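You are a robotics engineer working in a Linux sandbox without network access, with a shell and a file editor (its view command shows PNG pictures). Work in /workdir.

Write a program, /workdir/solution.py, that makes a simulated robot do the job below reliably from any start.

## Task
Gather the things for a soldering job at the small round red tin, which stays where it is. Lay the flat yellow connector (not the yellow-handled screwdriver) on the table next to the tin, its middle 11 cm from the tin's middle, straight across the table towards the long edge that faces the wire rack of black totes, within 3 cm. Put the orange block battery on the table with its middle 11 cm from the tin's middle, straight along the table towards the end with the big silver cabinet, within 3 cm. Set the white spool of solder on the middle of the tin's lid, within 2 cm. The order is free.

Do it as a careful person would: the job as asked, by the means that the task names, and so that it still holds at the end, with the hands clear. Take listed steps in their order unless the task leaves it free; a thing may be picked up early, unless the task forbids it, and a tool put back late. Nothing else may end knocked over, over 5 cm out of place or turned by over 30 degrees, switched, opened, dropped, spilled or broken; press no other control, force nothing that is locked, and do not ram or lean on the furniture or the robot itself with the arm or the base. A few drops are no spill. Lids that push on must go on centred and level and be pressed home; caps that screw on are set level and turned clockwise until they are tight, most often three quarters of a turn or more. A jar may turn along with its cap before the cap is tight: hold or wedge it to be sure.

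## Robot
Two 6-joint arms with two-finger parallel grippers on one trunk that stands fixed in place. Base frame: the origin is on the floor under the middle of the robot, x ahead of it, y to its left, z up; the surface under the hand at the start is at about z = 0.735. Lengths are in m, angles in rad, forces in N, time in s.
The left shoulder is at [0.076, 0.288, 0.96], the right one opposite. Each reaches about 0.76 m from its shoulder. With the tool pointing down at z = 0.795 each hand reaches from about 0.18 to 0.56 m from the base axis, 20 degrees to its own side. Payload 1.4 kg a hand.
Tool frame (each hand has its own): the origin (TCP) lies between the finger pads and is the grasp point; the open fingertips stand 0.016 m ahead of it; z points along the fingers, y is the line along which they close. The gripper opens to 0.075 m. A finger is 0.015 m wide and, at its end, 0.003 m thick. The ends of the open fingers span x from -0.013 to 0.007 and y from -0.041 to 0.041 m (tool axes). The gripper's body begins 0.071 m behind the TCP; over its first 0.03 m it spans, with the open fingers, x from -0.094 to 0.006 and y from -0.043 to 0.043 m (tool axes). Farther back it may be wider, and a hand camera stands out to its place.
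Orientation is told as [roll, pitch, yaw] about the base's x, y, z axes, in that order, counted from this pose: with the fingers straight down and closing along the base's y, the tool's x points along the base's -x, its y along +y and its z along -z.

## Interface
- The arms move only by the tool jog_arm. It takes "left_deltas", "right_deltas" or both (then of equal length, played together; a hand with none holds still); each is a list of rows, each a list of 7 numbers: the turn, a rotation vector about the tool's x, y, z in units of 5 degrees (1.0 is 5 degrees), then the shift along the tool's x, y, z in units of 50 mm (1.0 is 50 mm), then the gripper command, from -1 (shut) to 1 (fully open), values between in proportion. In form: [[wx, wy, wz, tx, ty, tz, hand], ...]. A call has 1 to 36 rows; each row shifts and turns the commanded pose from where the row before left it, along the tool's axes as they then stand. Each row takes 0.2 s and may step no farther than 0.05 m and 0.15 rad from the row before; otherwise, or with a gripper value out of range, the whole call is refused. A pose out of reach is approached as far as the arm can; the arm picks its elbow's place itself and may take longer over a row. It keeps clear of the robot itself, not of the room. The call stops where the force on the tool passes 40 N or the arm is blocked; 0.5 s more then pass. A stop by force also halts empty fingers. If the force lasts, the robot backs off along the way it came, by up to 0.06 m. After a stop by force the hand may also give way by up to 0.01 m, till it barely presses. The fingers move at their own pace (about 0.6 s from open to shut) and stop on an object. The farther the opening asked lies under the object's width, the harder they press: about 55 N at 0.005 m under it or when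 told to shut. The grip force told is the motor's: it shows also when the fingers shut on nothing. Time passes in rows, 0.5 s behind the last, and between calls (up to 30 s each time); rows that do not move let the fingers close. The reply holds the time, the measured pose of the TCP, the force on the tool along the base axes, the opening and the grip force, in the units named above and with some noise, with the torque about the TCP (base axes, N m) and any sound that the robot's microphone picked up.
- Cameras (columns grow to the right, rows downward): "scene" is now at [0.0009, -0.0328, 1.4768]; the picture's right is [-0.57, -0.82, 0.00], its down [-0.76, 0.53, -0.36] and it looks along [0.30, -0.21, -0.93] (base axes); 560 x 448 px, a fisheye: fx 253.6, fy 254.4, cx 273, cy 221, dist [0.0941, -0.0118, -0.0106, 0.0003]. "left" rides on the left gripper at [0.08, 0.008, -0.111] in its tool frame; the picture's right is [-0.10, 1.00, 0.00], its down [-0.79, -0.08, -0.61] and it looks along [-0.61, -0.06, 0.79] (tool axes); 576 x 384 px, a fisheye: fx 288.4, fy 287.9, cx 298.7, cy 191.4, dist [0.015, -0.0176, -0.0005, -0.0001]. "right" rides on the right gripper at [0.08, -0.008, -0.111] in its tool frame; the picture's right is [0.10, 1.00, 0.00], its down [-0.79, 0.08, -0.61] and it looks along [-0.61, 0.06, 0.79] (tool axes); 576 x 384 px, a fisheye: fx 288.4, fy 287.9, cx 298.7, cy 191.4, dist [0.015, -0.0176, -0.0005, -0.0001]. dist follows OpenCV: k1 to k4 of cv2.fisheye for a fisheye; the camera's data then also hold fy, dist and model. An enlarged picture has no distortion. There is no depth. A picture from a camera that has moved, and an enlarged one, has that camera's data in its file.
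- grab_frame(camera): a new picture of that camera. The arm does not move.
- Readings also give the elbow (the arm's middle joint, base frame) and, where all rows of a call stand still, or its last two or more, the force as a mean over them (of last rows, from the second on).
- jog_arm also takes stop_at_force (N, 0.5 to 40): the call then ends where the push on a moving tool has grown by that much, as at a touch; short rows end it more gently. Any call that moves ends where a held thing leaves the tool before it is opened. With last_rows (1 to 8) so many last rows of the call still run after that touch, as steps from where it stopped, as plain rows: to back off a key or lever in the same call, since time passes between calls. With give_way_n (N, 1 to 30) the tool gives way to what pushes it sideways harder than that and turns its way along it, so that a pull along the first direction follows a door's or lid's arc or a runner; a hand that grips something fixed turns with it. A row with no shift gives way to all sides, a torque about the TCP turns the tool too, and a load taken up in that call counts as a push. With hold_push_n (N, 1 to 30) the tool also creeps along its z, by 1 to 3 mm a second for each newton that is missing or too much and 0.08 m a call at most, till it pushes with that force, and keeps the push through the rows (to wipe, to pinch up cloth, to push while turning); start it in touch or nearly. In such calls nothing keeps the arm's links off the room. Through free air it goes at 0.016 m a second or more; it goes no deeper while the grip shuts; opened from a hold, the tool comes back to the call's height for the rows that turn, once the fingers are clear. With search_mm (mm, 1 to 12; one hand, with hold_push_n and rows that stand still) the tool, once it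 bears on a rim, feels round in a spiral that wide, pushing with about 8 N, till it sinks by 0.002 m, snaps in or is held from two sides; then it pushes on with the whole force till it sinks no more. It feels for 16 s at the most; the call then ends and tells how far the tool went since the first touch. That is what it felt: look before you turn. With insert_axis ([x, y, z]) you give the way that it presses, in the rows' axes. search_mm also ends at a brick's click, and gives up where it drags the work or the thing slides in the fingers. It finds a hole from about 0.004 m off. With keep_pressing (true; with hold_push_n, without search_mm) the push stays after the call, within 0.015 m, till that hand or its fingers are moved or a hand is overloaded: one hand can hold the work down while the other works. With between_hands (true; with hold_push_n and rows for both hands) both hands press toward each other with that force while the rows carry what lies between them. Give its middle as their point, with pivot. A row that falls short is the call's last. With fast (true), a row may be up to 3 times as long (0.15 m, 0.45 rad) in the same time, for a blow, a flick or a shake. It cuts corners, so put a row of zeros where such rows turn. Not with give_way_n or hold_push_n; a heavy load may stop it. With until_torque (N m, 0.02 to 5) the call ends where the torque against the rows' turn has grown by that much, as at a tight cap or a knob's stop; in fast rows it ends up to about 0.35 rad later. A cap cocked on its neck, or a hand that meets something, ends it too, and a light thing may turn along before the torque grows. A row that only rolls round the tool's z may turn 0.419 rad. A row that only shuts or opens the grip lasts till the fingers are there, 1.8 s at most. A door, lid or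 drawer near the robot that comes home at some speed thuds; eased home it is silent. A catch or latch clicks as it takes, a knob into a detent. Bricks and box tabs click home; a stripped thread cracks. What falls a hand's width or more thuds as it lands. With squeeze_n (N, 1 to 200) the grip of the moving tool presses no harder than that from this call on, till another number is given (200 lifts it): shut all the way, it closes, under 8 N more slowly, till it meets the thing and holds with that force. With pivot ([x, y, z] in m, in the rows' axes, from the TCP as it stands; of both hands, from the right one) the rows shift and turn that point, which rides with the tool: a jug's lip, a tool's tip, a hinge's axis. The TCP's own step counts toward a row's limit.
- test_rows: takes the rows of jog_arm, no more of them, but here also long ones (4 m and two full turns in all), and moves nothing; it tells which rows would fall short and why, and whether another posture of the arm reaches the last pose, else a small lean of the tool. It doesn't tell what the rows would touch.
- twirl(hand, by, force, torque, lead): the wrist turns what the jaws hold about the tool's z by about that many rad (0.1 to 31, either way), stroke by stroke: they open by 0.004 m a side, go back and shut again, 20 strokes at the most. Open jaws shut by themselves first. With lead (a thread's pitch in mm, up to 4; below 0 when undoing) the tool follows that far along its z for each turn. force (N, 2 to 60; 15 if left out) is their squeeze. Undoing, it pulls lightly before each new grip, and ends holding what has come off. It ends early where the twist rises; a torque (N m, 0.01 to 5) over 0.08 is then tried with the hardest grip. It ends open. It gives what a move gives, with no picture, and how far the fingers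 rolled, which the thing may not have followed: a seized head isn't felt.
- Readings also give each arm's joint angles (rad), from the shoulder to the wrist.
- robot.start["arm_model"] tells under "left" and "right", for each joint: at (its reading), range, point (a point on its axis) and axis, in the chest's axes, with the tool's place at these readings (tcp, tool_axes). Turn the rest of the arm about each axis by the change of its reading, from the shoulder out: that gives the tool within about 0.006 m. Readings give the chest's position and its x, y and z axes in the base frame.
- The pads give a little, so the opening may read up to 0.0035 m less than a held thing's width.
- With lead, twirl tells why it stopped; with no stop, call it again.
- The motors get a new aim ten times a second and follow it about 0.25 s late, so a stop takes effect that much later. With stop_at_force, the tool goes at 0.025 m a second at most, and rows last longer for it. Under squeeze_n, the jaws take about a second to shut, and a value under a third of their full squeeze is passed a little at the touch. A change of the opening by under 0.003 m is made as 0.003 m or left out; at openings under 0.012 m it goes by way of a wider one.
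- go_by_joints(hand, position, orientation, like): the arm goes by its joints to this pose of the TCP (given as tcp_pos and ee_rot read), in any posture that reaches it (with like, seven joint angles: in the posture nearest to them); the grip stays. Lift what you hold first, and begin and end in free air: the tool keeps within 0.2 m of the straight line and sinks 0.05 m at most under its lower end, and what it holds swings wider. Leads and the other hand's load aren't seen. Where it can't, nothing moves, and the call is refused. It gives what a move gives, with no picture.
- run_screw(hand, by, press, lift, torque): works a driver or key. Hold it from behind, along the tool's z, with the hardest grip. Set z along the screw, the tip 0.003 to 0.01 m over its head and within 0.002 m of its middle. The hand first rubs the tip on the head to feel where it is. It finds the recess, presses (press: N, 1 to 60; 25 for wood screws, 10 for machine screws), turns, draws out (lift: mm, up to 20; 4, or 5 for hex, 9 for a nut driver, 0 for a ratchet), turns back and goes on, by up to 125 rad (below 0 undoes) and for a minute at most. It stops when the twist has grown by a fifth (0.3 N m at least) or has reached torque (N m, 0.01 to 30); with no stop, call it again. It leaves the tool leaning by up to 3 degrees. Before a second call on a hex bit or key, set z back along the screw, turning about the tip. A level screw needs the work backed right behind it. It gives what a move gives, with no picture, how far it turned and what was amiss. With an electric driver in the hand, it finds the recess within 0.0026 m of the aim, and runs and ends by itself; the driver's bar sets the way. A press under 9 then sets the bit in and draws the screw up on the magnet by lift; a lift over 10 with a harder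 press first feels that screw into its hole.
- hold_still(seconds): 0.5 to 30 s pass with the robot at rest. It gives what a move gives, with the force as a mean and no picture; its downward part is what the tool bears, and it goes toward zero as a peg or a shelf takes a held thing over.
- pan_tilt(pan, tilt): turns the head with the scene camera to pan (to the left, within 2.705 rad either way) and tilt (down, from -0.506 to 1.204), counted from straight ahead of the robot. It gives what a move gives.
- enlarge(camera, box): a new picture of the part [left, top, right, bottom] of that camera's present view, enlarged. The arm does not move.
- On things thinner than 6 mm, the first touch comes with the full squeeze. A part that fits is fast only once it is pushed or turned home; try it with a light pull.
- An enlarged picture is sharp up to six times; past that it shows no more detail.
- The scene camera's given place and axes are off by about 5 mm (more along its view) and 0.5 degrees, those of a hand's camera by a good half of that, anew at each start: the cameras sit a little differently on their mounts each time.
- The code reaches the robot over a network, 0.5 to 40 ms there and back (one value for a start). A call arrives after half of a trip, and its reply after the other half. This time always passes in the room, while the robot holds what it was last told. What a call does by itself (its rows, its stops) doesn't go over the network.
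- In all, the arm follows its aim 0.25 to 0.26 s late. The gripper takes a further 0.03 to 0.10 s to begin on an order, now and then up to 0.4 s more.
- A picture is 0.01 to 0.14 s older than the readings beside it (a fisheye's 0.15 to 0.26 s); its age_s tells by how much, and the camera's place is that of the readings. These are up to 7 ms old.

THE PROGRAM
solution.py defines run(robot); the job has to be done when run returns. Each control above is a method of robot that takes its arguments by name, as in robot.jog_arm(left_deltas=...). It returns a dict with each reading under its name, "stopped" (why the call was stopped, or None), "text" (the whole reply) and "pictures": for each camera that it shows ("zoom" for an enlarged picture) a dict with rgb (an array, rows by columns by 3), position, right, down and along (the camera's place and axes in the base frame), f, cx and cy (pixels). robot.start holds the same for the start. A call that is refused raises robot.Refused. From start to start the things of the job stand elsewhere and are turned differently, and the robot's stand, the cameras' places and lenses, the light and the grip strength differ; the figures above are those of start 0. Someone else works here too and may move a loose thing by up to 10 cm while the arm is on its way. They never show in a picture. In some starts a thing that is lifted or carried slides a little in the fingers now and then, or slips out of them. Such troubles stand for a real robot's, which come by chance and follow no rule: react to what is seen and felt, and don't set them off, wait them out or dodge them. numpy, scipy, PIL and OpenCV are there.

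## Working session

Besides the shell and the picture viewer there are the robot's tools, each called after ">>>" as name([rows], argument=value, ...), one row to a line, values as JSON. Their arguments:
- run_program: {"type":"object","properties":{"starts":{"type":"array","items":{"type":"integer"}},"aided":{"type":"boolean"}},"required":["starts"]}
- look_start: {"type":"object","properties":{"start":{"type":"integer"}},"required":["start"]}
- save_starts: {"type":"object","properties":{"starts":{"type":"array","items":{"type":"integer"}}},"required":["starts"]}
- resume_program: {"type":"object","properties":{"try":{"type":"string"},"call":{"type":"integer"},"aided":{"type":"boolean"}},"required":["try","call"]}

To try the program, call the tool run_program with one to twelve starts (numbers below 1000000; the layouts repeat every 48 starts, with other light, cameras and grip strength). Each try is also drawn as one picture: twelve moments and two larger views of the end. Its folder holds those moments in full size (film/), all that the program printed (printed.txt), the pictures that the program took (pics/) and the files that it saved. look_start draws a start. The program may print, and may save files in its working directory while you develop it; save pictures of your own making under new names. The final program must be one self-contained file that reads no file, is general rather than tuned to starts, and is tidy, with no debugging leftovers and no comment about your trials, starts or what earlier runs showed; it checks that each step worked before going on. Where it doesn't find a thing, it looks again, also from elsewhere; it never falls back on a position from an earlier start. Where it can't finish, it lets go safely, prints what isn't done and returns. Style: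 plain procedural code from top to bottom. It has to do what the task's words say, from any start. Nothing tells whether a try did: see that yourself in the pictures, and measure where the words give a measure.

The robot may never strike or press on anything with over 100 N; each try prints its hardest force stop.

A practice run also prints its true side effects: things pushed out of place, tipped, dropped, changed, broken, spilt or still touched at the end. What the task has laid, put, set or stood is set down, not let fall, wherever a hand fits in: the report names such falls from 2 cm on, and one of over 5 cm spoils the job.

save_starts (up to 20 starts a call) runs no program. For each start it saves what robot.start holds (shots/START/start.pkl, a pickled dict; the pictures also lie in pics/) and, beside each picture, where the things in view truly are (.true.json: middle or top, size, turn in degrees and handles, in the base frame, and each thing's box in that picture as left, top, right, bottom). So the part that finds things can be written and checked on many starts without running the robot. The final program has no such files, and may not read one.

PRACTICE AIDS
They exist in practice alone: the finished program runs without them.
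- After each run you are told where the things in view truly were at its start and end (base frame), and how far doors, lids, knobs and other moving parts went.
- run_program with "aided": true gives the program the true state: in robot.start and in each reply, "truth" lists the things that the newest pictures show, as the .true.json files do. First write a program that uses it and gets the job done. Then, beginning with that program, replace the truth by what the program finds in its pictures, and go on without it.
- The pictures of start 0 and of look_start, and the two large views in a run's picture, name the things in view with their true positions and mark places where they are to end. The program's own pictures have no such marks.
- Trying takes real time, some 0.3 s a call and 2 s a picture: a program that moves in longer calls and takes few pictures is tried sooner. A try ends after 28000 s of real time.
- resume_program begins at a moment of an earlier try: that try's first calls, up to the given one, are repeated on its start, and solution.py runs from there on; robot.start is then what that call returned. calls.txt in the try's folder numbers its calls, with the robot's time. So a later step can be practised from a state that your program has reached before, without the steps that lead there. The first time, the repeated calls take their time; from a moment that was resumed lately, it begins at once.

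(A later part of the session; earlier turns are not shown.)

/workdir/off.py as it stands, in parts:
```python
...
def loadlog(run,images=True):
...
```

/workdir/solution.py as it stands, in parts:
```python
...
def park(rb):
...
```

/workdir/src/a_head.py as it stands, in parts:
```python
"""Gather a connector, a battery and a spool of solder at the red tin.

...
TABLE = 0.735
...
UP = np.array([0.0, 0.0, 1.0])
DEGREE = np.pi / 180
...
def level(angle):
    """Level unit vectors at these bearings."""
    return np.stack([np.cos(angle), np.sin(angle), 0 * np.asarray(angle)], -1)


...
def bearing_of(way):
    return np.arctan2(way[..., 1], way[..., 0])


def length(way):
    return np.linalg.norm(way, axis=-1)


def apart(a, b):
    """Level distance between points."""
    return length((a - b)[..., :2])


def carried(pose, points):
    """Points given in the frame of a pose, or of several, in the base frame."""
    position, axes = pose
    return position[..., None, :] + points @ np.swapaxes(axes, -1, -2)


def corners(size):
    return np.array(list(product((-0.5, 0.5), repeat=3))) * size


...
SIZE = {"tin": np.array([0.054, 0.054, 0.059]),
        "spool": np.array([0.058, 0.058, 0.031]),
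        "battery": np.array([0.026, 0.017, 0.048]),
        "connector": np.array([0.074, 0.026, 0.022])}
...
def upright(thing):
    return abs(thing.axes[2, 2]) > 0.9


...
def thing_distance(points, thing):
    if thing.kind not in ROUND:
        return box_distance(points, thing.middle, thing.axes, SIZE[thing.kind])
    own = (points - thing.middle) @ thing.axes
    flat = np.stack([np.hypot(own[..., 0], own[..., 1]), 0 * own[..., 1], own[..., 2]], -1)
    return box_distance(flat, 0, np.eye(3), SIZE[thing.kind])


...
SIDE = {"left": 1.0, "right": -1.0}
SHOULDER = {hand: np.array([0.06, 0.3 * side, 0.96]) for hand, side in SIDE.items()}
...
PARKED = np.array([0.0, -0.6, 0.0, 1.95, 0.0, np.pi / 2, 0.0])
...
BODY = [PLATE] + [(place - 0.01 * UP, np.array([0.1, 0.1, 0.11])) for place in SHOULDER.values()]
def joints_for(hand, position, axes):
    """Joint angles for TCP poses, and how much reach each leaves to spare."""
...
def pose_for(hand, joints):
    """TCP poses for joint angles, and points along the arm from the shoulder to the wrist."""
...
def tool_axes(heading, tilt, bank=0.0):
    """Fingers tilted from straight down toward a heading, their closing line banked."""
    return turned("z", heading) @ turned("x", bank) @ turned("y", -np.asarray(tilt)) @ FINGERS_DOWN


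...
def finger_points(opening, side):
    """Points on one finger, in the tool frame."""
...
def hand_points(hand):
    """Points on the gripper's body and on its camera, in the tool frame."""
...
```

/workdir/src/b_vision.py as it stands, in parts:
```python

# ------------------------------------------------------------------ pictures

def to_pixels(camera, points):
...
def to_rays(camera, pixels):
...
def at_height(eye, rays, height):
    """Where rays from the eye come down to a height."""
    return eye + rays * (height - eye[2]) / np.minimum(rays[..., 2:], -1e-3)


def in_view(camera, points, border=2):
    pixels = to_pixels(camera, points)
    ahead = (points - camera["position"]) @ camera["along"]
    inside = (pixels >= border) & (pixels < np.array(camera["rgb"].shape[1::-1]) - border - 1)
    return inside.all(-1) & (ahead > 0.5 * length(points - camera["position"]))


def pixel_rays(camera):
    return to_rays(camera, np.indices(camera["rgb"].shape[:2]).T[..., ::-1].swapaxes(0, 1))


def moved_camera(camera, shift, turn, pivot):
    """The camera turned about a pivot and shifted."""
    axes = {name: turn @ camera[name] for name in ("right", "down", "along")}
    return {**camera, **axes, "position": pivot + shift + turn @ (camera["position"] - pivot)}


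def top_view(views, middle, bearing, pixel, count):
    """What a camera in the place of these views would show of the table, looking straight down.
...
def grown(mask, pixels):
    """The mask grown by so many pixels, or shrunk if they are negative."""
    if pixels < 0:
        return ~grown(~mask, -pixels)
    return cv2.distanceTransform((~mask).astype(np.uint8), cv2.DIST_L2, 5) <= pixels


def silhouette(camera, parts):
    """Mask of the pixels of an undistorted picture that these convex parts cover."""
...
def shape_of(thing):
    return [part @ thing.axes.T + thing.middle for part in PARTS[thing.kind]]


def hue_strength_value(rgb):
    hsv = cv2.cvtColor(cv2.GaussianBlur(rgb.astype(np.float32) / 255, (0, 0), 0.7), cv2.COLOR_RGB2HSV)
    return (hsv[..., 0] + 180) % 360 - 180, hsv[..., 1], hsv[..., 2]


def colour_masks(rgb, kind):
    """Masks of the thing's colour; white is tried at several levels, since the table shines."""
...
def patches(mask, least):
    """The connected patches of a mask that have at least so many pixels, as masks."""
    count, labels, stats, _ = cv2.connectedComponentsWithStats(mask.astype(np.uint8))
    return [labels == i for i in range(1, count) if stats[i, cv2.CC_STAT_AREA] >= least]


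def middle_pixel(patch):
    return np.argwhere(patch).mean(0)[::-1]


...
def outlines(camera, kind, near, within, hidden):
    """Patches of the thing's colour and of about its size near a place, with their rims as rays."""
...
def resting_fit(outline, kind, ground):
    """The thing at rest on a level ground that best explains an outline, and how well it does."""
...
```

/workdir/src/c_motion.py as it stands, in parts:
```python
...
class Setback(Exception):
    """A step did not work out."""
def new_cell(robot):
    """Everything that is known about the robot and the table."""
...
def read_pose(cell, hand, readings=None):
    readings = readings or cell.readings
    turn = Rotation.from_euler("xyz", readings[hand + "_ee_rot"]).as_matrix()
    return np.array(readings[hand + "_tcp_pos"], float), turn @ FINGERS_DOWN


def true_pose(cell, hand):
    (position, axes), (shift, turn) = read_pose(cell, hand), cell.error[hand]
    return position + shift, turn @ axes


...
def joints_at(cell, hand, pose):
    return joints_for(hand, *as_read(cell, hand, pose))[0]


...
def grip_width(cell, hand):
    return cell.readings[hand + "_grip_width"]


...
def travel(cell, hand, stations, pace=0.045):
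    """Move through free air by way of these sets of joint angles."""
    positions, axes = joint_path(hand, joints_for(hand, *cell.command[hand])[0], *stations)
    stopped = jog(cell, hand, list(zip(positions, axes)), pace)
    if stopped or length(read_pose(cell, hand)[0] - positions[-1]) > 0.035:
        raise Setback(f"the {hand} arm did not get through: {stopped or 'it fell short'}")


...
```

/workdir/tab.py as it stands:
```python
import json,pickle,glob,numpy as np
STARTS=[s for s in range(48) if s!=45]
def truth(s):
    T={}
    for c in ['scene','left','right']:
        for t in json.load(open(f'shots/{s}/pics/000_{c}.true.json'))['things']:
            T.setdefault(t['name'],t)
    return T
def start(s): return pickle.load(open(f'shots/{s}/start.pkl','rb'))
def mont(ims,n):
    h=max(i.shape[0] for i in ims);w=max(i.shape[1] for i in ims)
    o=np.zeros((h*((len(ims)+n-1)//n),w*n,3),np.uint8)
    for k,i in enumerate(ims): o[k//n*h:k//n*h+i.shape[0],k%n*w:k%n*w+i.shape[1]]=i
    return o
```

```bash
cd /workdir && cat > src/d_survey.py <<'E'


# ------------------------------------------------------- finding the things

HEAD_TILT = 0.85
STEREO_PAN = 1.2
VOXEL, GRID, TALLEST = 0.005, 260, 0.27


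def head_view(cell, pan, tilt=HEAD_TILT):
    cell.readings = cell.robot.pan_tilt(pan=float(np.clip(pan, -2.7, 2.7)), tilt=tilt)
    return cell.robot.grab_frame(camera="scene")["pictures"]["scene"]


def hand_camera(cell, hand):
    """The hand's camera as it truly stands now, with its picture from the start."""
    (first, first_axes), (position, axes) = read_pose(cell, hand, cell.robot.start), true_pose(cell, hand)
    return moved_camera(cell.robot.start["pictures"][hand], position - first, axes @ first_axes.T, first)


def truly_placed(cell, name, picture):
    if name == "scene":
        return picture
    return moved_camera(picture, *cell.error[name], read_pose(cell, name)[0])


def enlarged(cell, name, camera, point, radius):
    """A new picture of what lies within a radius of a point."""
    size = np.array(camera["rgb"].shape[1::-1])
    half = np.clip(camera["f"] * radius / length(point - camera["position"]), 46, 150)
    middle = np.clip(to_pixels(camera, point), half, size - half)
    box = [int(edge) for edge in (*(middle - half), *(middle + half))]
    return truly_placed(cell, name, cell.robot.enlarge(camera=name, box=box)["pictures"]["zoom"])


def behind_robot(cell, camera):
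    """Mask of the pixels that the robot covers."""
    parts = [corners(size) + middle for middle, size in BODY]
    for hand in SIDE:
        pose = true_pose(cell, hand)
        fingers = [carried(pose, finger_points(grip_width(cell, hand), side)) for side in (1, -1)]
        if length(camera["position"] - pose[0]) < 0.16:
            rail = carried(pose, corners([0.1, 0.09, 0.01]) + [-0.044, 0, -0.073])
            parts += fingers + [rail]
        else:
            links = np.r_[[SHOULDER[hand]], pose_for(hand, joints_at(cell, hand, pose))[2]]
            parts += [(pair[:, None] + corners(0.08)).reshape(-1, 3) for pair in np.stack([links, links], 1)[:1]]
            parts += [np.r_[start + corners(0.08), end + corners(0.08)] for start, end in zip(links, links[1:])]
            parts.append(np.concatenate(fingers + [carried(pose, hand_points(hand))]))
    return grown(silhouette(camera, parts), int(0.014 * camera["f"]))


def hidden_pixels(cell, camera, kind, place):
    """Mask of the pixels where the robot, another thing or the clutter may hide this place."""
    eye = camera["position"]
    parts = [part for thing in cell.things.values() for part in shape_of(thing)
             if thing.kind != kind and length(thing.middle - eye) < length(place - eye)]
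    if cell.clutter:
        tops = cell.clutter.tops
        tops = tops[(apart(tops, eye) < apart(place, eye) - 0.02) & (apart(tops, place) < 0.2)]
        parts += [corners([VOXEL, VOXEL, top[2] - TABLE]) + (top + [0, 0, TABLE - top[2]] / np.float64(2))
                  for top in tops]
    return behind_robot(cell, camera) | grown(silhouette(camera, parts), int(0.003 * camera["f"]))


def hints(cell, view, kind):
    """Places within reach where a view shows a patch of the thing's colour, the best size first."""
    top = top_view([view], np.array([0.4, 0.0, TABLE]), 0.0, 0.002, 1000)
    reachable = np.minimum(*(apart(top["spots"], place) for place in SHOULDER.values())) < 0.9
    free = top["seen"] & reachable & ~grown(behind_robot(cell, top), -4)
    expected = np.prod(np.sort(SIZE[kind])[1:]) / 0.002 ** 2
    mask = colour_masks(top["rgb"] * free[..., None], kind)[-1]
    found = sorted((abs(np.log(patch.sum() / expected)), tuple(middle_pixel(patch)))
                   for patch in patches(grown(grown(mask, -1), 1), 0.06 * expected) if patch.sum() < 4 * expected)
    return [at_height(top["position"], to_rays(top, pixel), TABLE + 0.02) for _, pixel in found[:4]]


def find(cell, name, view, kind):
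    """Look for a thing in a view, first where it was last. Tells whether it was found."""
    last = [cell.things[kind].middle] if kind in cell.things else []
    best, best_score = None, 0.5
    for place in last + hints(cell, view, kind):
        if best_score > 0.75 or not in_view(view, place):
            continue
        close = enlarged(cell, name, view, place, 0.1)
        for outline in outlines(close, kind, place, 0.08, hidden_pixels(cell, close, kind, place)):
            fits = [resting_fit(outline, kind, TABLE)]
            if kind == "spool" and "tin" in cell.things:
                score, thing = resting_fit(outline, kind, TABLE + SIZE["tin"][2])
                if thing and apart(thing.middle, cell.things["tin"].middle) < 0.035:
                    fits.append((score, thing))
            for score, thing in fits:
                if score > best_score:
                    best, best_score = thing, score
    say('find', name, kind, best and describe(cell, best), round(best_score, 2), level=1 if best else 0)  #dev
    if best:
        cell.things[kind] = best
    return best is not None


def survey(cell, kinds):
    """Find these things with the head from several sides, then with the hands. Tells which are missing."""
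    missing = list(kinds)
    for pan in cell.home_pan, -0.8, 0.8:
        if missing:
            view = head_view(cell, pan)
            missing = [kind for kind in missing if not find(cell, "scene", view, kind)]
    for hand, reach, across, tilt in SEARCH_POSES:
        if missing:
            position = np.array([reach, SIDE[hand] * across, 1.0])
            pose = position, tool_axes(bearing_of(position - SHOULDER[hand]), tilt)
            joints = joints_for(hand, *pose)[0]
            travel(cell, hand, [np.r_[joints[0], PARKED[1:]], joints])
            view = cell.robot.grab_frame(camera=hand)["pictures"][hand]
            missing = [kind for kind in missing if not find(cell, hand, view, kind)]
            park(cell, hand)
    for kind in missing:
        cell.things.pop(kind, None)
    return missing


SEARCH_POSES = [("left", 0.33, 0.1, -0.45), ("right", 0.33, 0.1, -0.45),
                ("left", 0.45, 0.25, 0.0), ("right", 0.45, 0.25, 0.0)]


# ----------------------------------------------- the table and its clutter

def bare_table(top, free, tin):
    """Mask of the pixels of a top view that show the bare table."""
    shades = cv2.GaussianBlur(np.log(top["rgb"] + np.float32(8)), (0, 0), 1.2)
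    shades -= np.median(shades[free & (apart(top["spots"], tin.middle) < 0.25)], axis=0)
    light = shades.mean(-1)
    like = free & (np.abs(shades - light[..., None]).max(-1) < 0.09) & (light > -0.55) & (light < 0.7)
    blur = 0.03 * top["f"] / (top["position"][2] - TABLE)
    around = cv2.GaussianBlur(light * like, (0, 0), blur) / (cv2.GaussianBlur(like.astype(np.float32), (0, 0), blur) + 1e-3)
    return like & (np.abs(light - around) < 0.27)


def table_top(bare):
    """Mask of the whole table top: the hull round its largest bare patch."""
    largest = max(patches(grown(bare, -2), 1), key=np.sum)
    hull = cv2.convexHull(cv2.findNonZero(largest.astype(np.uint8)))
    return cv2.fillConvexPoly(np.zeros(bare.shape, np.uint8), hull, 1) > 0


def across_table(cell):
    """The bearing square to the table's long edges, one way or the other."""
    tin = cell.things["tin"]
    top = top_view([head_view(cell, bearing_of(tin.middle))], tin.middle, 0.0, 0.003, 600)
    free = top["seen"] & ~behind_robot(cell, top)
    bare = grown(grown(bare_table(top, free, tin), -3), 3)
    whole = ndimage.binary_fill_holes(max(patches(bare, 1), key=np.sum))
    edge = top["spots"][whole & ~grown(whole, -1) & grown(free, -4)]
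    bearings = np.arange(720) * np.pi / 720
    lines = ((edge - tin.middle) @ level(bearings).T / 0.002 + 1000).astype(int)
    votes = [np.convolve(np.bincount(line), [1, 2, 2, 1]).max() for line in lines.T]
    show('edge', top["rgb"], whole & ~grown(whole, -1) & grown(free, -4), ~free)  #dev
    return bearings[np.argmax(votes)]


def find_rack(cell):
    """The way across the table toward the rack: the side with the totes' yellow lids."""
    across = across_table(cell)
    for tilt in 0.45, 0.15:
        lids = []
        for bearing in across, across - np.pi:
            view = head_view(cell, bearing, tilt)
            hue, strength, value = hue_strength_value(view["rgb"])
            yellow = (hue > 45) & (hue < 70) & (strength > 0.5) & (value > 0.3)
            lids.append((yellow & (pixel_rays(view) @ level(bearing) > 0.75)).sum())
        say('rack', np.round(across / DEGREE, 1), lids)  #dev
        if max(lids) > 100 + 3 * min(lids):
            return level(across - np.pi * np.argmax(lids))
    raise Setback("the rack of totes was not found")


def aligned(top, other, bare):
    """The other top view's picture, laid onto this one by the grain of the bare table."""
    grains = []
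    for rgb in top["rgb"], other["rgb"]:
        light = np.log(rgb.mean(-1, dtype=np.float32) + 20)
        grains.append(np.clip(cv2.GaussianBlur(light, (0, 0), 1.5) - cv2.GaussianBlur(light, (0, 0), 7), -0.02, 0.02))
    likeness = cv2.matchTemplate(np.pad(grains[1] * bare, 20), grains[0] * bare, cv2.TM_CCORR)
    shift = np.array(cv2.minMaxLoc(likeness)[3]) - 20
    warp = np.c_[np.eye(2), shift].astype(np.float32)
    stop = cv2.TERM_CRITERIA_COUNT | cv2.TERM_CRITERIA_EPS, 30, 1e-4
    try:
        warp = cv2.findTransformECC(*grains, warp.copy(), cv2.MOTION_AFFINE, stop, bare.astype(np.uint8), 1)[1]
    except cv2.error:
        print("The two views of the table are matched by a shift only.")
    say('warp', shift, warp.ravel(), level=1)  #dev
    return cv2.warpAffine(other["rgb"], warp, bare.shape[::-1], flags=cv2.INTER_CUBIC | cv2.WARP_INVERSE_MAP)


def stereo_heights(top, other, bare):
    """For each pixel of a top view, how high over the table the two views put it."""
    pair = [cv2.GaussianBlur(np.clip((np.log(rgb + np.float32(20)) - 3) * 95, 0, 255), (0, 0), 0.7).astype(np.uint8)
            for rgb in (top["rgb"], aligned(top, other, bare))]
    matcher = cv2.StereoSGBM_create(minDisparity=-4, numDisparities=32, blockSize=5, P1=200, P2=2400,
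                                    mode=cv2.STEREO_SGBM_MODE_HH)
    depth = top["position"][2] - TABLE
    slip = cv2.medianBlur(np.maximum(matcher.compute(*pair), 0).astype(np.float32), 5) / 16 * depth / top["f"]
    return depth * slip / (apart(top["position"], other["position"]) + slip)


def clutter_heights(cell, top, other):
    """Feet of a grid over the table, and the height of the clutter on each."""
    eye, tin = top["position"], cell.things["tin"]
    free = top["seen"] & other["seen"] & ~behind_robot(cell, top)
    bare = bare_table(top, free, tin)
    nearest_free = tuple(ndimage.distance_transform_edt(~free, return_distances=False, return_indices=True))
    covered = ~bare[nearest_free] & table_top(bare)
    feet = np.r_[tin.middle[:2], TABLE] + (np.stack([*np.indices((GRID, GRID)), np.full((GRID, GRID), GRID / 2)], -1) - GRID / 2) * VOXEL

    def column_heights(mask):
        """Nothing that stands on a foot can be taller than its column stays within the mask."""
        heights, standing = np.zeros((GRID, GRID)), np.ones((GRID, GRID), bool)
        for height in np.arange(0.002, TALLEST, 0.003):
            pixels = to_pixels(top, feet + height * UP).round().astype(int).clip(0, len(mask) - 1)
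            standing &= mask[pixels[..., 1], pixels[..., 0]]
            heights[standing] = height
        return heights

    # Small things are measured by stereo; large plain ones are taken to be as tall as they could be.
    own = grown(silhouette(top, [part for thing in cell.things.values() for part in shape_of(thing)]), 4)
    if "connector" in cell.things:
        dark = hue_strength_value(top["rgb"])[2] < 0.3
        own &= ~(dark & silhouette(top, shape_of(cell.things["connector"])))
    small = grown(grown(covered & free & ~own, -2), 2)
    rise = stereo_heights(top, other, grown(bare, -12))[small][:, None]
    points = eye + (top["spots"][small] - eye) * (1 - rise / (eye[2] - TABLE))
    index = ((points - feet[0, 0]) / VOXEL).round().astype(int)[:, :2].clip(0, GRID - 1)
    heights = np.zeros((GRID, GRID))
    np.maximum.at(heights, tuple(index.T), rise[:, 0])
    heights = np.minimum(heights, column_heights(grown(covered, 3)))
    heights = np.maximum(heights, column_heights(grown(grown(covered & ~own, -45), 50)))
    for thing in cell.things.values():
        heights[thing_distance(feet + (thing.middle[2] - TABLE) * UP, thing) < 0.006] = 0
    show('bare', top["rgb"], covered, ~free)  #dev
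    return feet, heights


def map_clutter(cell):
    """Measure what else stands on the table, and how far each point above the table is from it."""
    tin = cell.things["tin"].middle
    middle = np.mean([thing.middle for thing in cell.things.values()], axis=0)
    ahead = bearing_of(tin)
    tiles = [middle + 0.24 * level(ahead + (quarter + 0.5) * np.pi / 2) for quarter in range(4)]
    views = []
    for pan in cell.home_pan + np.copysign(STEREO_PAN, ahead - cell.home_pan), cell.home_pan:
        view = head_view(cell, pan)
        views.insert(0, [view] + [enlarged(cell, "scene", view, tile, 0.23) for tile in tiles])
    baseline = bearing_of(views[1][0]["position"] - views[0][0]["position"])
    feet, heights = clutter_heights(cell, *(top_view(group, tin, baseline, 0.001, 1300) for group in views))
    heights[heights < 0.008] = 0
    solid = (np.arange(0, TALLEST + 0.05, VOXEL) < heights[..., None] + VOXEL / 2) & (heights[..., None] > 0)
    cell.clutter = SimpleNamespace(corner=feet[0, 0], tops=(feet + heights[..., None] * UP)[heights > 0],
                                   distance=ndimage.distance_transform_edt(~solid, VOXEL).astype(np.float32))
    show_heights(heights)  #dev
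E
cat > src/z_dev.py <<'E'


# ---- development only
import pickle, time, traceback
np.set_printoptions(precision=1, suppress=True, linewidth=200)
NAME = {'tin': 'flux tin lid', 'spool': 'solder spool', 'battery': 'block battery', 'connector': 'thermocouple connector'}
TRUTH = {}
NOTES = []
VERBOSE = 0
SHOWN = [0]
LOG = []


def say(*a, level=0):
    line = f"[{len(LOG)}] " + ' '.join(str(np.array(x) if isinstance(x, list) and x and isinstance(x[0], float) else x) for x in a)
    NOTES.append(line)
    if level <= VERBOSE - 1:
        print(line)


def describe(cell, thing):
    o = f"{thing.middle * 1000} yaw {bearing_of(thing.axes[:, 0] if upright(thing) else thing.axes[:, 2]) / DEGREE:.0f} {'' if upright(thing) else 'LYING'}"
    t = TRUTH.get(NAME[thing.kind])
    if t:
        o += f" err {(thing.middle - t['centre'])[:2] * 1000} trueyaw {t['yaw']}"
    return o


def show(name, rgb, *masks):
    im = rgb.copy()
    for m, c in zip(masks, [(255, 0, 255), (0, 0, 255), (0, 255, 0)]):
        im[m] = 0.5 * im[m] + 0.5 * np.array(c)
    SHOWN[0] += 1
    cv2.imwrite(f'dbg_{SHOWN[0]:02d}_{name}.jpg', im[..., ::-1])


def show_heights(h):
    im = cv2.applyColorMap(np.clip(h / 0.08 * 255, 0, 255).astype(np.uint8), cv2.COLORMAP_TURBO)[::-1, ::-1, ::-1]
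    show('heights', cv2.resize(im, None, fx=3, fy=3, interpolation=cv2.INTER_NEAREST))


class Log:
    def __init__(s, robot):
        s.r = robot; s.start = robot.start; s.Refused = robot.Refused
        s.keep('start', {}, robot.start)

    def keep(s, n, k, r):
        for t in r.get('truth', []) or []:
            TRUTH[t['name']] = t
        r = dict(r); r['pictures'] = {c: {a: b for a, b in p.items() if a != 'rgb'} for c, p in (r.get('pictures') or {}).items()}
        LOG.append((n, k, r))

    def __getattr__(s, n):
        f = getattr(s.r, n)

        def g(**k):
            r = f(**k); s.keep(n, k, r)
            return r
        return g


plain_run = globals().get('run')


def run(robot):
    try:
        plain_run(Log(robot))
    except Exception:
        NOTES.append(traceback.format_exc()); print(traceback.format_exc()[-900:])
    finally:
        pickle.dump(LOG, open('log.pkl', 'wb'))
        open('notes.txt', 'w').write('\n'.join(NOTES) + '\n')
E
cat > build.py <<'E'
import glob,sys,re
mode=sys.argv[1] if len(sys.argv)>1 else 'dev'
src=''.join(open(f).read() for f in sorted(glob.glob('/workdir/src/[a-y]_*.py')))
if mode=='final':
    src=''.join(l for l in src.splitlines(True) if not l.rstrip().endswith('#dev'))
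else:
    for f in sys.argv[2:]: src+='\n\n'+open(f).read()
    src+=open('/workdir/src/z_dev.py').read()
compile(src,'solution.py','exec')
open('/workdir/solution.py','w').write(src); print(len(src.splitlines()),'lines')
E
cat > dev.py <<'E'
import glob
def load():
    g={}
    for f in sorted(glob.glob('/workdir/src/[a-z]_*.py')): exec(compile(open(f).read(),f,'exec'),g)
    return g
E
cat > x_survey.py <<'E'
def run(robot):
    cell = new_cell(robot)
    for hand in SIDE:
        park(cell, hand)
    survey(cell, ["tin"])
    ahead = bearing_of(cell.things["tin"].middle)
    cell.home_pan = ahead - np.copysign(STEREO_PAN / 2, ahead)
    cell.toward_rack = find_rack(cell)
    say('missing', survey(cell, SIZE))
    map_clutter(cell)
E
python - <<'E'
s=open('/workdir/src/d_survey.py').read()
s=s.replace('''            parts += [(pair[:, None] + corners(0.08)).reshape(-1, 3) for pair in np.stack([links, links], 1)[:1]]\n''','')
s=s.replace('''(top + [0, 0, TABLE - top[2]] / np.float64(2))
                  for top in tops]''','''top - (top[2] - TABLE) / 2 * UP for top in tops]''')
open('/workdir/src/d_survey.py','w').write(s)
s=open('/workdir/src/a_head.py').read()
s=s.replace("repeat=3))) * size","repeat=3))) * np.asarray(size)")
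open('/workdir/src/a_head.py','w').write(s)
s=open('/workdir/src/b_vision.py').read()
s=s.replace("to_rays(camera, np.indices(camera[\"rgb\"].shape[:2]).T[..., ::-1].swapaxes(0, 1))","to_rays(camera, np.stack(np.indices(camera[\"rgb\"].shape[:2])[::-1], -1))")
open('/workdir/src/b_vision.py','w').write(s)
E
python build.py dev x_survey.py
cat > t3.py <<'E'
import dev,time,os; from off import loadlog,mont; from tab import truth
globals().update(dev.load())
os.chdir('pics')
for s in [21,30,36,14]:
    L=loadlog(f'../runs/008_start{s}'); T=truth(s)
    for n,k,r in L:
        for t in r.get('truth',[]): T.setdefault(t['name'],t)
    i=[i for i,(n,k,r) in enumerate(L) if n=='grab_frame'][0]
    cell=new_cell(SimpleNamespace(start=L[0][2])); cell.readings=L[i][2]['state']
    view=L[i][2]['pictures']['scene']
    for kind in SIZE:
        t0=time.time(); H=hints(cell,view,kind)
        print(s,kind,[round(float(apart(h,np.array(T[NAME[kind]]['centre'])))*1000) for h in H],round(time.time()-t0,1))
E
python t3.py
```

```text
960 linesTraceback (most recent call last):
  File "/workdir/t3.py", line 5, in <module>
    L=loadlog(f'../runs/008_start{s}'); T=truth(s)
                                          ~~~~~^^^
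  File "/workdir/tab.py", line 6, in truth
    for t in json.load(open(f'shots/{s}/pics/000_{c}.true.json'))['things']:
                       ~~~~^^^^^^^^^^^^^^^^^^^^^^^^^^^^^^^^^^^^^
FileNotFoundError: [Errno 2] No such file or directory: 'shots/21/pics/000_scene.true.json'
```

```bash
cd /workdir && sed -i "s#f'shots/#f'/workdir/shots/#g" tab.py && python t3.py; wc -l src/*
```

```text
21 tin [734, 10, 420] 0.4
21 spool [670, 6, 722, 635] 0.4
21 battery [367, 759, 5, 345] 0.3
21 connector [425, 7] 0.3
30 tin [19, 777, 403] 0.4
30 spool [13, 582, 711, 736] 0.3
30 battery [15, 476, 496] 0.4
30 connector [345, 2] 0.3
36 tin [6] 0.3
36 spool [274, 520, 5, 564] 0.4
36 battery [12, 933] 0.3
36 connector [355, 5] 0.4
14 tin [1, 399, 720] 0.3
14 spool [682, 5, 715, 438] 0.3
14 battery [893, 455, 11] 0.3
14 connector [339, 23] 0.3
  246 src/a_head.py
  239 src/b_vision.py
  134 src/c_motion.py
  257 src/d_survey.py
   72 src/z_dev.py
  948 total
```

>>> run_program(starts=[14,30,36,5], aided=true)

```text
start 14: the program ran to its end; ended at 35 s after 37 calls; force stops 0; side effects: none; picture: runs/009_start14/film.png
truly, at the start (base frame, m): thermocouple connector middle [0.707, 0.011, 0.746], turned -104.0 degrees; work table top [0.59, -0.15, 0.735], turned -90.0 degrees; block battery middle [0.363, 0.144, 0.759], turned 168.0 degrees; solder spool middle [0.297, -0.246, 0.75], turned -11.0 degrees; flux tin lid middle [0.41, -0.05, 0.788], turned -90.0 degrees; flux tin middle [0.41, -0.05, 0.763], turned -90.0 degrees; motor connector middle [0.525, -0.264, 0.745], turned -90.0 degrees; rubber grommet middle [0.379, 0.325, 0.738], turned -90.0 degrees; power adapter middle [0.606, 0.102, 0.749], turned 60.0 degrees; data plug middle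 [0.526, 0.285, 0.739], turned -90.0 degrees; splice connector middle [0.325, 0.37, 0.74], turned -70.0 degrees; stepper motor middle [0.63, -0.005, 0.764], turned -80.0 degrees; usb cable middle [0.461, 0.375, 0.737]; usb plug middle [0.658, 0.16, 0.738], turned -80.0 degrees; screwdriver middle [0.639, -0.353, 0.747], turned -160.0 degrees; carton lid middle [0.624, -0.502, 0.77], turned to -0.0 degrees (shut 0.0, open 150.0)
truly, at the end (base frame, m): thermocouple connector middle [0.707, 0.011, 0.746], turned -104.0 degrees; work table top [0.59, -0.15, 0.735], turned -90.0 degrees; block battery middle [0.363, 0.144, 0.759], turned 168.0 degrees; solder spool middle [0.297, -0.246, 0.75], turned -11.0 degrees; flux tin lid middle [0.41, -0.05, 0.788], turned -90.0 degrees
truly, parts that move: carton lid turns from 0 (shut) to 150 (open) degrees: -0 at the start, -0 to -0 on the way, -0 at the end; blower rotor turns from 0 (shut) to 360 (open) degrees: 0 at the start, 0 to 0 on the way, 0 at the end

start 30: the program ran to its end; ended at 39 s after 36 calls; force stops 0; side effects: none; picture: runs/009_start30/film.png
truly, at the start (base frame, m): thermocouple connector middle [0.56, 0.573, 0.746], turned -59.0 degrees; work table top [0.559, 0.346, 0.735], turned -45.0 degrees; block battery middle [0.185, 0.393, 0.759], turned 28.0 degrees; solder spool middle [0.294, 0.13, 0.75], turned 123.0 degrees; flux tin lid middle [0.361, 0.29, 0.788], turned -45.0 degrees; data plug middle [0.206, 0.609, 0.739], turned -45.0 degrees; usb cable middle [0.096, 0.626, 0.737]; laptop lid middle [-0.042, 0.689, 0.871], turned to 107.0 degrees (shut 0.0, open 135.0); laptop middle [0.074, 0.793, 0.744], turned -48.0 degrees; usb plug middle [0.387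, 0.614, 0.738], turned -35.0 degrees; power adapter middle [0.391, 0.536, 0.749], turned 105.0 degrees; flux tin middle [0.361, 0.29, 0.763], turned -45.0 degrees; blower rotor middle [-0.153, 0.542, 1.144], turned to 0.0 degrees (shut 0.0, open 360.0); stepper motor middle [0.484, 0.477, 0.764], turned -35.0 degrees; usb plug middle [-0.126, 0.785, 0.738], turned 125.0 degrees; motor connector middle [0.593, 0.22, 0.745], turned -45.0 degrees
truly, at the end (base frame, m): thermocouple connector middle [0.56, 0.573, 0.746], turned -59.0 degrees; work table top [0.559, 0.346, 0.735], turned -45.0 degrees; block battery middle [0.185, 0.393, 0.759], turned 28.0 degrees; solder spool middle [0.294, 0.13, 0.75], turned 123.0 degrees; flux tin lid middle [0.361, 0.29, 0.788], turned -45.0 degrees
truly, parts that move: laptop lid turns from 0 (shut) to 135 (open) degrees: 107 at the start, 107 to 107 on the way, 107 at the end; blower rotor turns from 0 (shut) to 360 (open) degrees: 0 at the start, 0 to 0 on the way, 0 at the end

start 36: the program ran to its end; ended at 35 s after 37 calls; force stops 0; side effects: none; picture: runs/009_start36/film.png
truly, at the start (base frame, m): thermocouple connector middle [0.312, -0.072, 0.746], turned 76.0 degrees; work table top [0.46, 0.1, 0.735], turned 90.0 degrees; block battery middle [0.593, -0.176, 0.759], turned 103.0 degrees; solder spool middle [0.727, 0.005, 0.75], turned -162.0 degrees; flux tin lid middle [0.64, 0.0, 0.788], turned 90.0 degrees; usb plug middle [0.392, -0.211, 0.738], turned 100.0 degrees; power adapter middle [0.445, -0.152, 0.749], turned -120.0 degrees; screwdriver middle [0.411, 0.302, 0.747], turned 20.0 degrees; stepper motor middle [0.42, -0.045, 0.764], turned 100.0 degrees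; motor connector middle [0.525, 0.214, 0.745], turned 90.0 degrees; data plug middle [0.524, -0.335, 0.739], turned 90.0 degrees; flux tin middle [0.64, 0.0, 0.763], turned 90.0 degrees; carton lid middle [0.426, 0.452, 0.77], turned to -0.0 degrees (shut 0.0, open 150.0); small carton middle [0.412, 0.452, 0.753], turned 90.0 degrees; usb cable middle [0.59, -0.425, 0.737]; rubber grommet middle [0.671, -0.375, 0.738], turned 90.0 degrees
truly, at the end (base frame, m): thermocouple connector middle [0.312, -0.072, 0.746], turned 76.0 degrees; work table top [0.46, 0.1, 0.735], turned 90.0 degrees; block battery middle [0.593, -0.176, 0.759], turned 103.0 degrees; solder spool middle [0.727, 0.005, 0.75], turned -162.0 degrees; flux tin lid middle [0.64, 0.0, 0.788], turned 90.0 degrees
truly, parts that move: carton lid turns from 0 (shut) to 150 (open) degrees: -0 at the start, -0 to -0 on the way, -0 at the end

start 5: the program ran to its end; ended at 37 s after 35 calls; force stops 0; side effects: none; picture: runs/009_start5/film.png
truly, at the start (base frame, m): thermocouple connector middle [0.523, 0.549, 0.746], turned -59.0 degrees; work table top [0.559, 0.276, 0.735], turned -45.0 degrees; block battery middle [0.252, 0.29, 0.759], turned -155.0 degrees; solder spool middle [0.33, 0.121, 0.75], turned 50.0 degrees; flux tin lid middle [0.361, 0.219, 0.788], turned -45.0 degrees; data plug middle [0.206, 0.538, 0.739], turned -45.0 degrees; usb cable middle [0.096, 0.555, 0.737]; laptop lid middle [-0.042, 0.618, 0.871], turned to 107.0 degrees (shut 0.0, open 135.0); laptop middle [0.074, 0.722, 0.744], turned -48.0 degrees; usb plug middle [0.387, 0.543, 0.738], turned -35.0 degrees; flux tin middle [0.361, 0.219, 0.763], turned -45.0 degrees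; power adapter middle [0.391, 0.465, 0.749], turned 105.0 degrees; usb plug middle [-0.126, 0.714, 0.738], turned 125.0 degrees; stepper motor middle [0.484, 0.407, 0.764], turned -35.0 degrees; motor connector middle [0.593, 0.149, 0.745], turned -45.0 degrees; blower rotor middle [-0.153, 0.472, 1.144], turned to 0.0 degrees (shut 0.0, open 360.0)
truly, at the end (base frame, m): thermocouple connector middle [0.523, 0.549, 0.746], turned -59.0 degrees; work table top [0.559, 0.276, 0.735], turned -45.0 degrees; block battery middle [0.252, 0.29, 0.759], turned -155.0 degrees; solder spool middle [0.33, 0.121, 0.75], turned 50.0 degrees; flux tin lid middle [0.361, 0.219, 0.788], turned -45.0 degrees
truly, parts that move: laptop lid turns from 0 (shut) to 135 (open) degrees: 107 at the start, 107 to 107 on the way, 107 at the end; blower rotor turns from 0 (shut) to 360 (open) degrees: 0 at the start, 0 to 0 on the way, 0 at the end
```

```bash
cd /workdir && for s in 14 30 36 5; do echo == $s; cat runs/009_start$s/notes.txt; done; python - <<'E'
from tab import mont
import cv2,glob
ims=[]
for s in (14,30,36,5):
    ims+=[cv2.resize(cv2.imread(f),(480,480),interpolation=cv2.INTER_AREA) for f in sorted(glob.glob(f'runs/009_start{s}/dbg_*'))]
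cv2.imwrite('pics/n4.png',mont(ims,3))
E
```

```text
== 14
[3]    park lead [0.  1.1 0.7]
[4]    park lead [-0.1  0.1  0.6]
[6]    park lead [-0.5 -1.3  0.1]
[7]    park lead [-0.2 -0.6  0.2]
[10] find scene tin [401.5 -50.5 764.5] yaw 5  err [-8.5 -0.5] trueyaw -90.0 0.99
[16] rack 179.5 [np.int64(0), np.int64(5996)]
[19] find scene tin [399.9 -51.8 764.5] yaw -4  err [-10.1  -1.8] trueyaw -90.0 1.0
[21] find scene spool [ 287.7 -244.2  750.5] yaw -2  err [-9.3  1.8] trueyaw -11.0 1.0
[24] find scene battery [355.4 139.5 759. ] yaw -12  err [-7.6 -4.5] trueyaw 168.0 1.0
[26] find scene connector [686.1   7.6 746. ] yaw -14  err [-20.9  -3.4] trueyaw -104.0 0.78
[26] missing []
[38] warp [-2 -5] [  1.   -0.   -3.3   0.    1.  -14.4]
== 30
[4]    park lead [-1.   0.9  1.3]
[5]    park lead [-1.   1.1  1.3]
[8]    park lead [-1.3 -1.7  3.1]
[9]    park lead [-1.2 -1.   3. ]
[12] find scene tin [364.9 294.3 764.5] yaw -1  err [3.9 4.3] trueyaw -45.0 1.0
[18] rack 45.0 [np.int64(5402), np.int64(0)]
[21] find scene tin [364.4 294.5 764.5] yaw -2  err [3.4 4.5] trueyaw -45.0 1.0
[22] find scene spool [297.7 134.2 750.5] yaw -0  err [3.7 4.2] trueyaw 123.0 1.0
[23] find scene battery [188.2 397.6 759. ] yaw 28  err [3.2 4.6] trueyaw 28.0 0.76
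[25] find scene connector [561.4 576.8 746. ] yaw 31  err [1.4 3.8] trueyaw -59.0 1.0
[25] missing []
[37] warp [ 4 -6] [ 1.   0.   5.2  0.   1.  -5.9]
== 36
[3]    park lead [-1.8  0.3  0.1]
[4]    park lead [-1.8  0.1  0.1]
[6]    park lead [-0.8  0.5 -0.2]
[7]    park lead [-0.7  0.1 -0.2]
[10] find scene tin [629.4   2.3 764.5] yaw -4  err [-10.6   2.3] trueyaw 90.0 0.99
[16] rack 0.0 [np.int64(0), np.int64(9259)]
[19] find scene tin [634.2   5.8 764.5] yaw 0  err [-5.8  5.8] trueyaw 90.0 1.0
[23] find scene spool [735.9  12.1 764. ] yaw 5 LYING err [8.9 7.1] trueyaw -162.0 0.69
[24] find scene battery [ 586.3 -169.4  759. ] yaw 103  err [-6.7  6.6] trueyaw 103.0 0.99
[26] find scene connector [311.6 -67.4 746. ] yaw -14  err [-0.4  4.6] trueyaw 76.0 0.97
[26] missing []
[38] warp [-7 -6] [ 1.   0.  -5.7 -0.   1.   3.3]
== 5
[4]    park lead [ 0.6 -0.7  1.8]
[5]    park lead [ 0.6 -0.9  1.6]
[7]    park lead [2.3 0.  0.2]
[8]    park lead [ 0.8 -0.5  1.2]
[11] find scene tin [366.5 225.9 764.5] yaw 1  err [5.5 6.9] trueyaw -45.0 1.0
[17] rack 45.0 [np.int64(6168), np.int64(0)]
[20] find scene tin [366.7 225.6 764.5] yaw 3  err [5.7 6.6] trueyaw -45.0 1.0
[21] find scene spool [336.1 126.7 750.5] yaw -2  err [6.1 5.7] trueyaw 50.0 1.0
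[22] find scene battery [256.8 296.8 759. ] yaw 25  err [4.8 6.8] trueyaw -155.0 0.99
[24] find scene connector [528.6 558.8 746. ] yaw 31  err [5.6 9.8] trueyaw -59.0 1.0
[24] missing []
[36] warp [  7 -10] [1.  0.  8.8 0.  1.  1.4]
```

View /workdir/pics/n4.png

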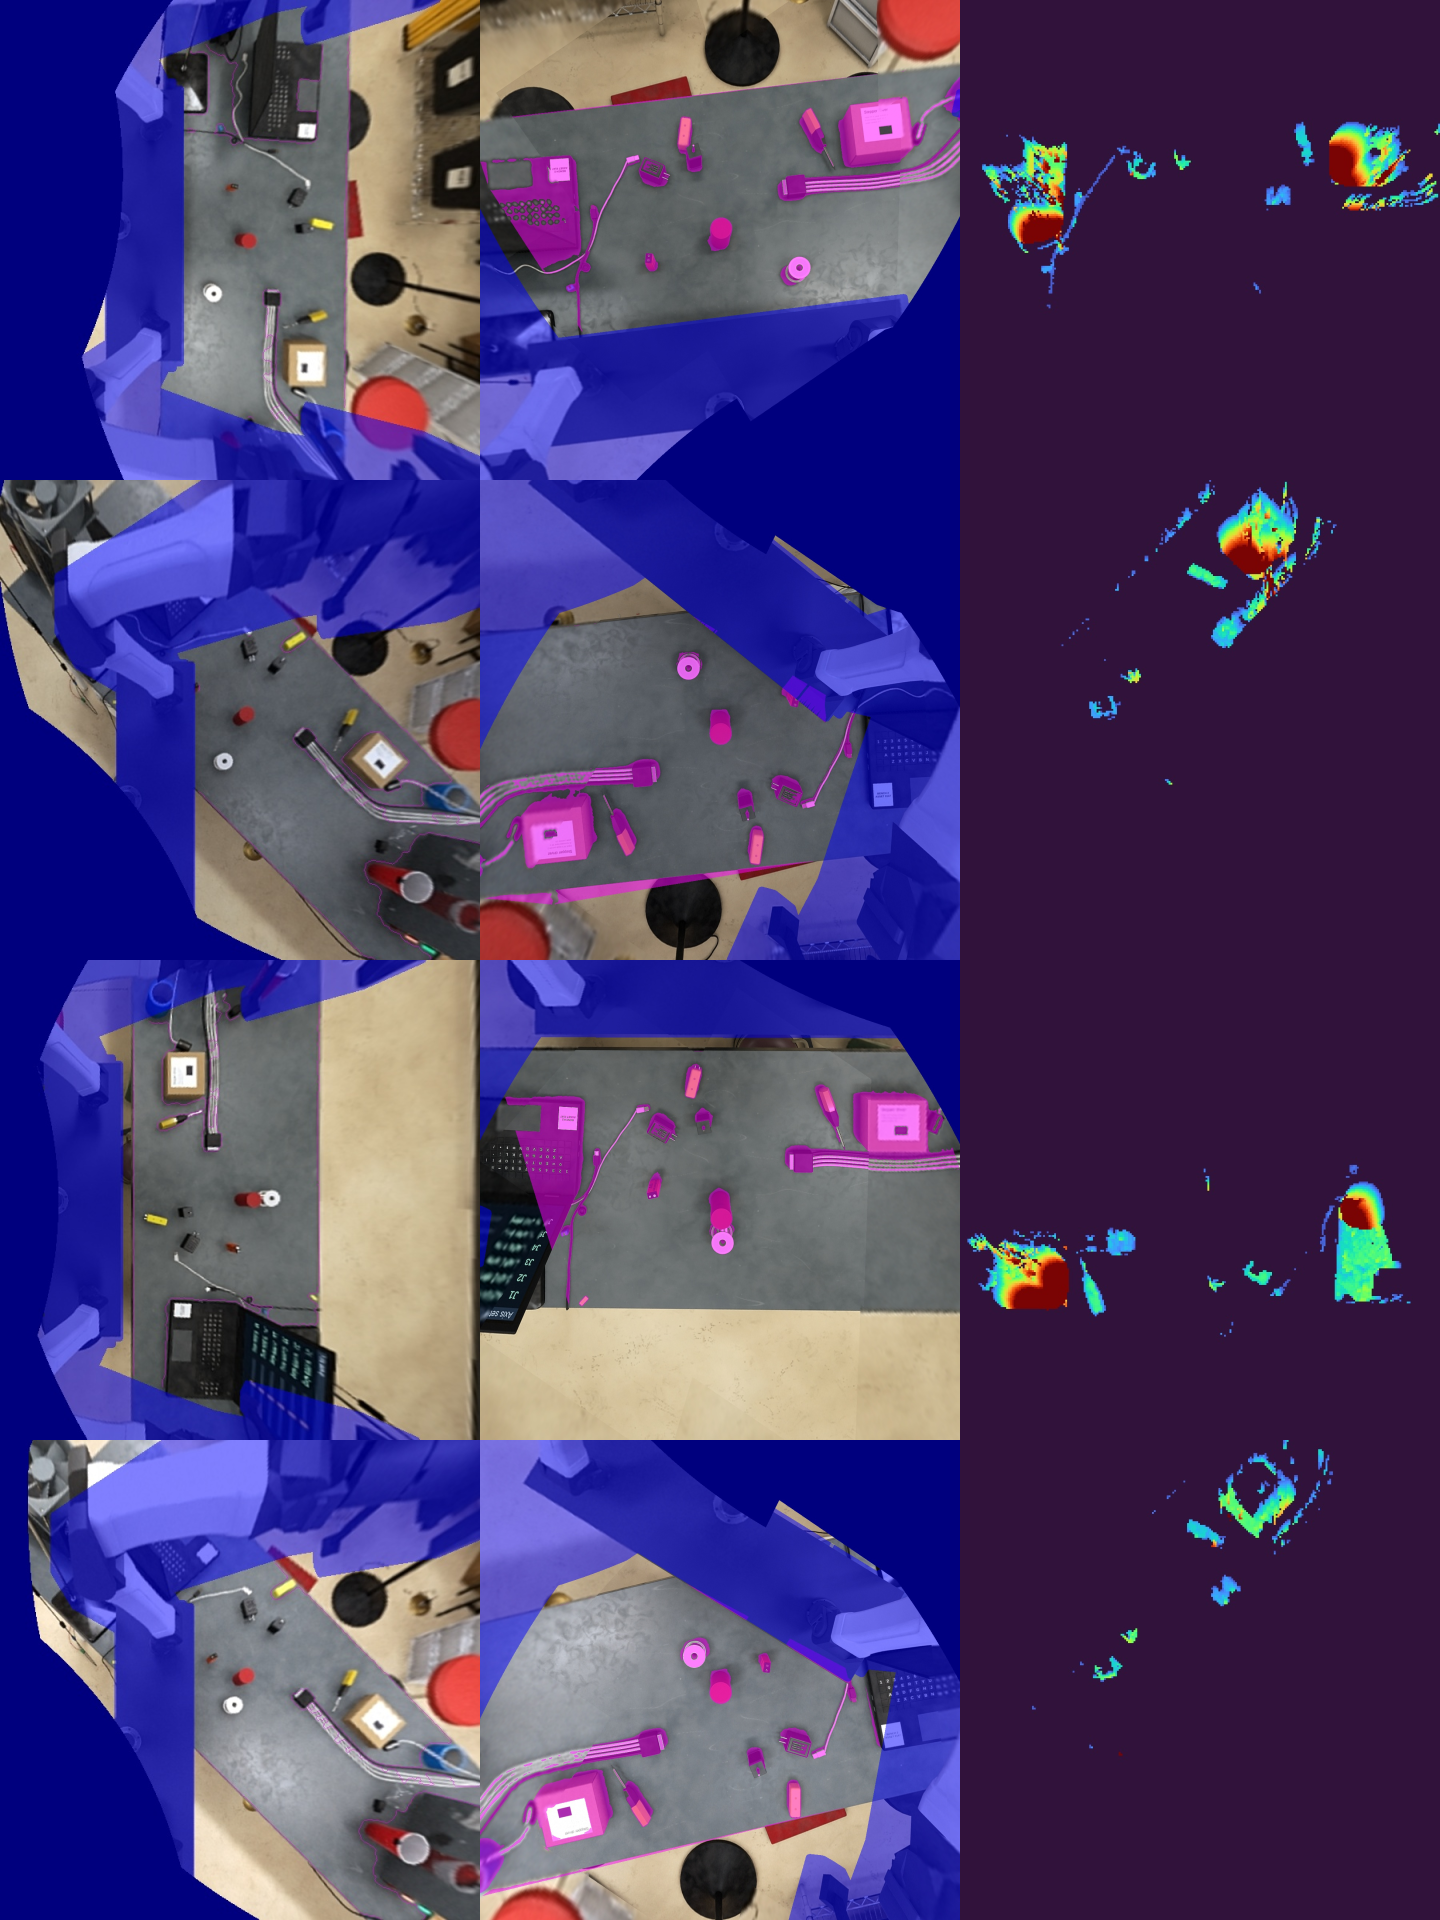

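```bash
cd /workdir && cat > rep.py <<'E'
import dev,os,sys,time,glob; from off import loadlog,mont
G=dev.load(); globals().update({k:v for k,v in G.items() if k!='__builtins__'})
class Replay:
    def __init__(s,run,i=1):
        s.L=loadlog(run); s.i=i; s.start=s.L[0][2]; s.Refused=KeyError
        for n,k,r in s.L[:i]:
            for t in r.get('truth',[]): G['TRUTH'][t['name']]=t
    def __getattr__(s,n):
        def g(**k):
            m,kk,r=s.L[s.i]; assert m==n,(s.i,m,n); s.i+=1
            for t in r.get('truth',[]): G['TRUTH'][t['name']]=t
            return r
        return g
def cell_at(run,i):
    """cell as it was after call i, with things from the truth unless given"""
    rb=Replay(run,i+1); cell=new_cell(rb); cell.readings=rb.L[i][2]['state']
    cell.command={h:read_pose(cell,h) for h in SIDE}
    return cell
E
python - <<'E'
s=open('/workdir/src/d_survey.py').read()
a=s.index('def bare_table'); b=s.index('def across_table')
s=s[:a]+'''def bare_table(top, free, tin):
    """Mask of the pixels of a top view that show the bare table: its colour, and no edges."""
    pixel = (top["position"][2] - TABLE) / top["f"]
    shades = cv2.GaussianBlur(np.log(top["rgb"] + np.float32(8)), (0, 0), 1.2)
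    shades -= np.median(shades[free & (apart(top["spots"], tin.middle) < 0.25)], axis=0)
    light = shades.mean(-1)
    like = free & (np.abs(shades - light[..., None]).max(-1) < 0.09) & (light > -0.55) & (light < 0.7)
    like &= ndimage.gaussian_gradient_magnitude(light, 1.0) < 0.03
    inner = grown(like, -int(0.007 / pixel))
    return like & grown(np.any(patches(inner, (0.12 / pixel) ** 2), axis=0), int(0.008 / pixel))


'''+s[b:]
s=s.replace('''    bare = grown(grown(bare_table(top, free, tin), -3), 3)
    whole = ndimage.binary_fill_holes(max(patches(bare, 1), key=np.sum))
''','''    whole = ndimage.binary_fill_holes(bare_table(top, free, tin))
''')
s=s.replace("covered = ~bare[nearest_free] & table_top(bare)","covered = ~bare[nearest_free]")
s=s.replace('''    for thing in cell.things.values():
        heights[thing_distance''','''    near_edge, far_edge = np.percentile(top["spots"][bare] @ cell.toward_rack, [0.1, 99.9])
    heights[(feet @ cell.toward_rack < near_edge + 0.01) | (feet @ cell.toward_rack > far_edge - 0.01)] = 0
    for thing in cell.things.values():
        heights[thing_distance''')
open('/workdir/src/d_survey.py','w').write(s)
E
cat > t4.py <<'E'
from rep import *
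os.chdir('pics')
for f in glob.glob('dbg_*'): os.remove(f)
G['VERBOSE']=0
for s in (14,30,36,5):
    cell=new_cell(Replay(f'../runs/009_start{s}'))
    for hand in SIDE: park(cell,hand)
    survey(cell,['tin']); ahead=bearing_of(cell.things['tin'].middle); cell.home_pan=ahead-np.copysign(.6,ahead)
    cell.toward_rack=find_rack(cell); survey(cell,SIZE); t0=time.time(); map_clutter(cell); print(s,bearing_of(cell.toward_rack)/DEGREE,time.time()-t0)
    T=G['TRUTH']
    for n in ('stepper motor','power adapter'):
        tp=cell.clutter.tops; m=apart(tp,np.array(T[n]['centre']))<.04
        print('  ',n,m.sum(),(tp[m].mean(0)-T[n]['centre'])[:2]*1000,(np.percentile(tp[m,2],[10,50,90,100])-TABLE)*1000)
ims=[cv2.resize(cv2.imread(f),(480,480),interpolation=cv2.INTER_AREA) for f in sorted(glob.glob('dbg_*'))]
cv2.imwrite('n4.png',mont(ims,3))
E
python t4.py
```

```text
14 -0.7500000000000042 4.226089954376221
   stepper motor 100 [-3.2 -6. ] [15.8 34.2 49.8 86. ]
   power adapter 159 [-5.4  3.5] [17.8 26.  32.4 96.3]
30 45.0 4.314451456069946
   stepper motor 95 [7.3 5.9] [ 35.8  42.8  54.1 146. ]
   power adapter 129 [6.3 6.7] [10.3 22.  24.  59. ]
36 -180.0 4.421785354614258
   stepper motor 77 [-4.   4.1] [26.4 39.5 52.  57.1]
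   power adapter 146 [-5.7  1.4] [22.  27.9 32.3 32.8]
5 44.5 4.633557558059692
   stepper motor 86 [7.4 8.8] [32.1 40.7 53.9 61.6]
   power adapter 137 [1.4 4.9] [13.9 33.3 46.1 53.9]
```

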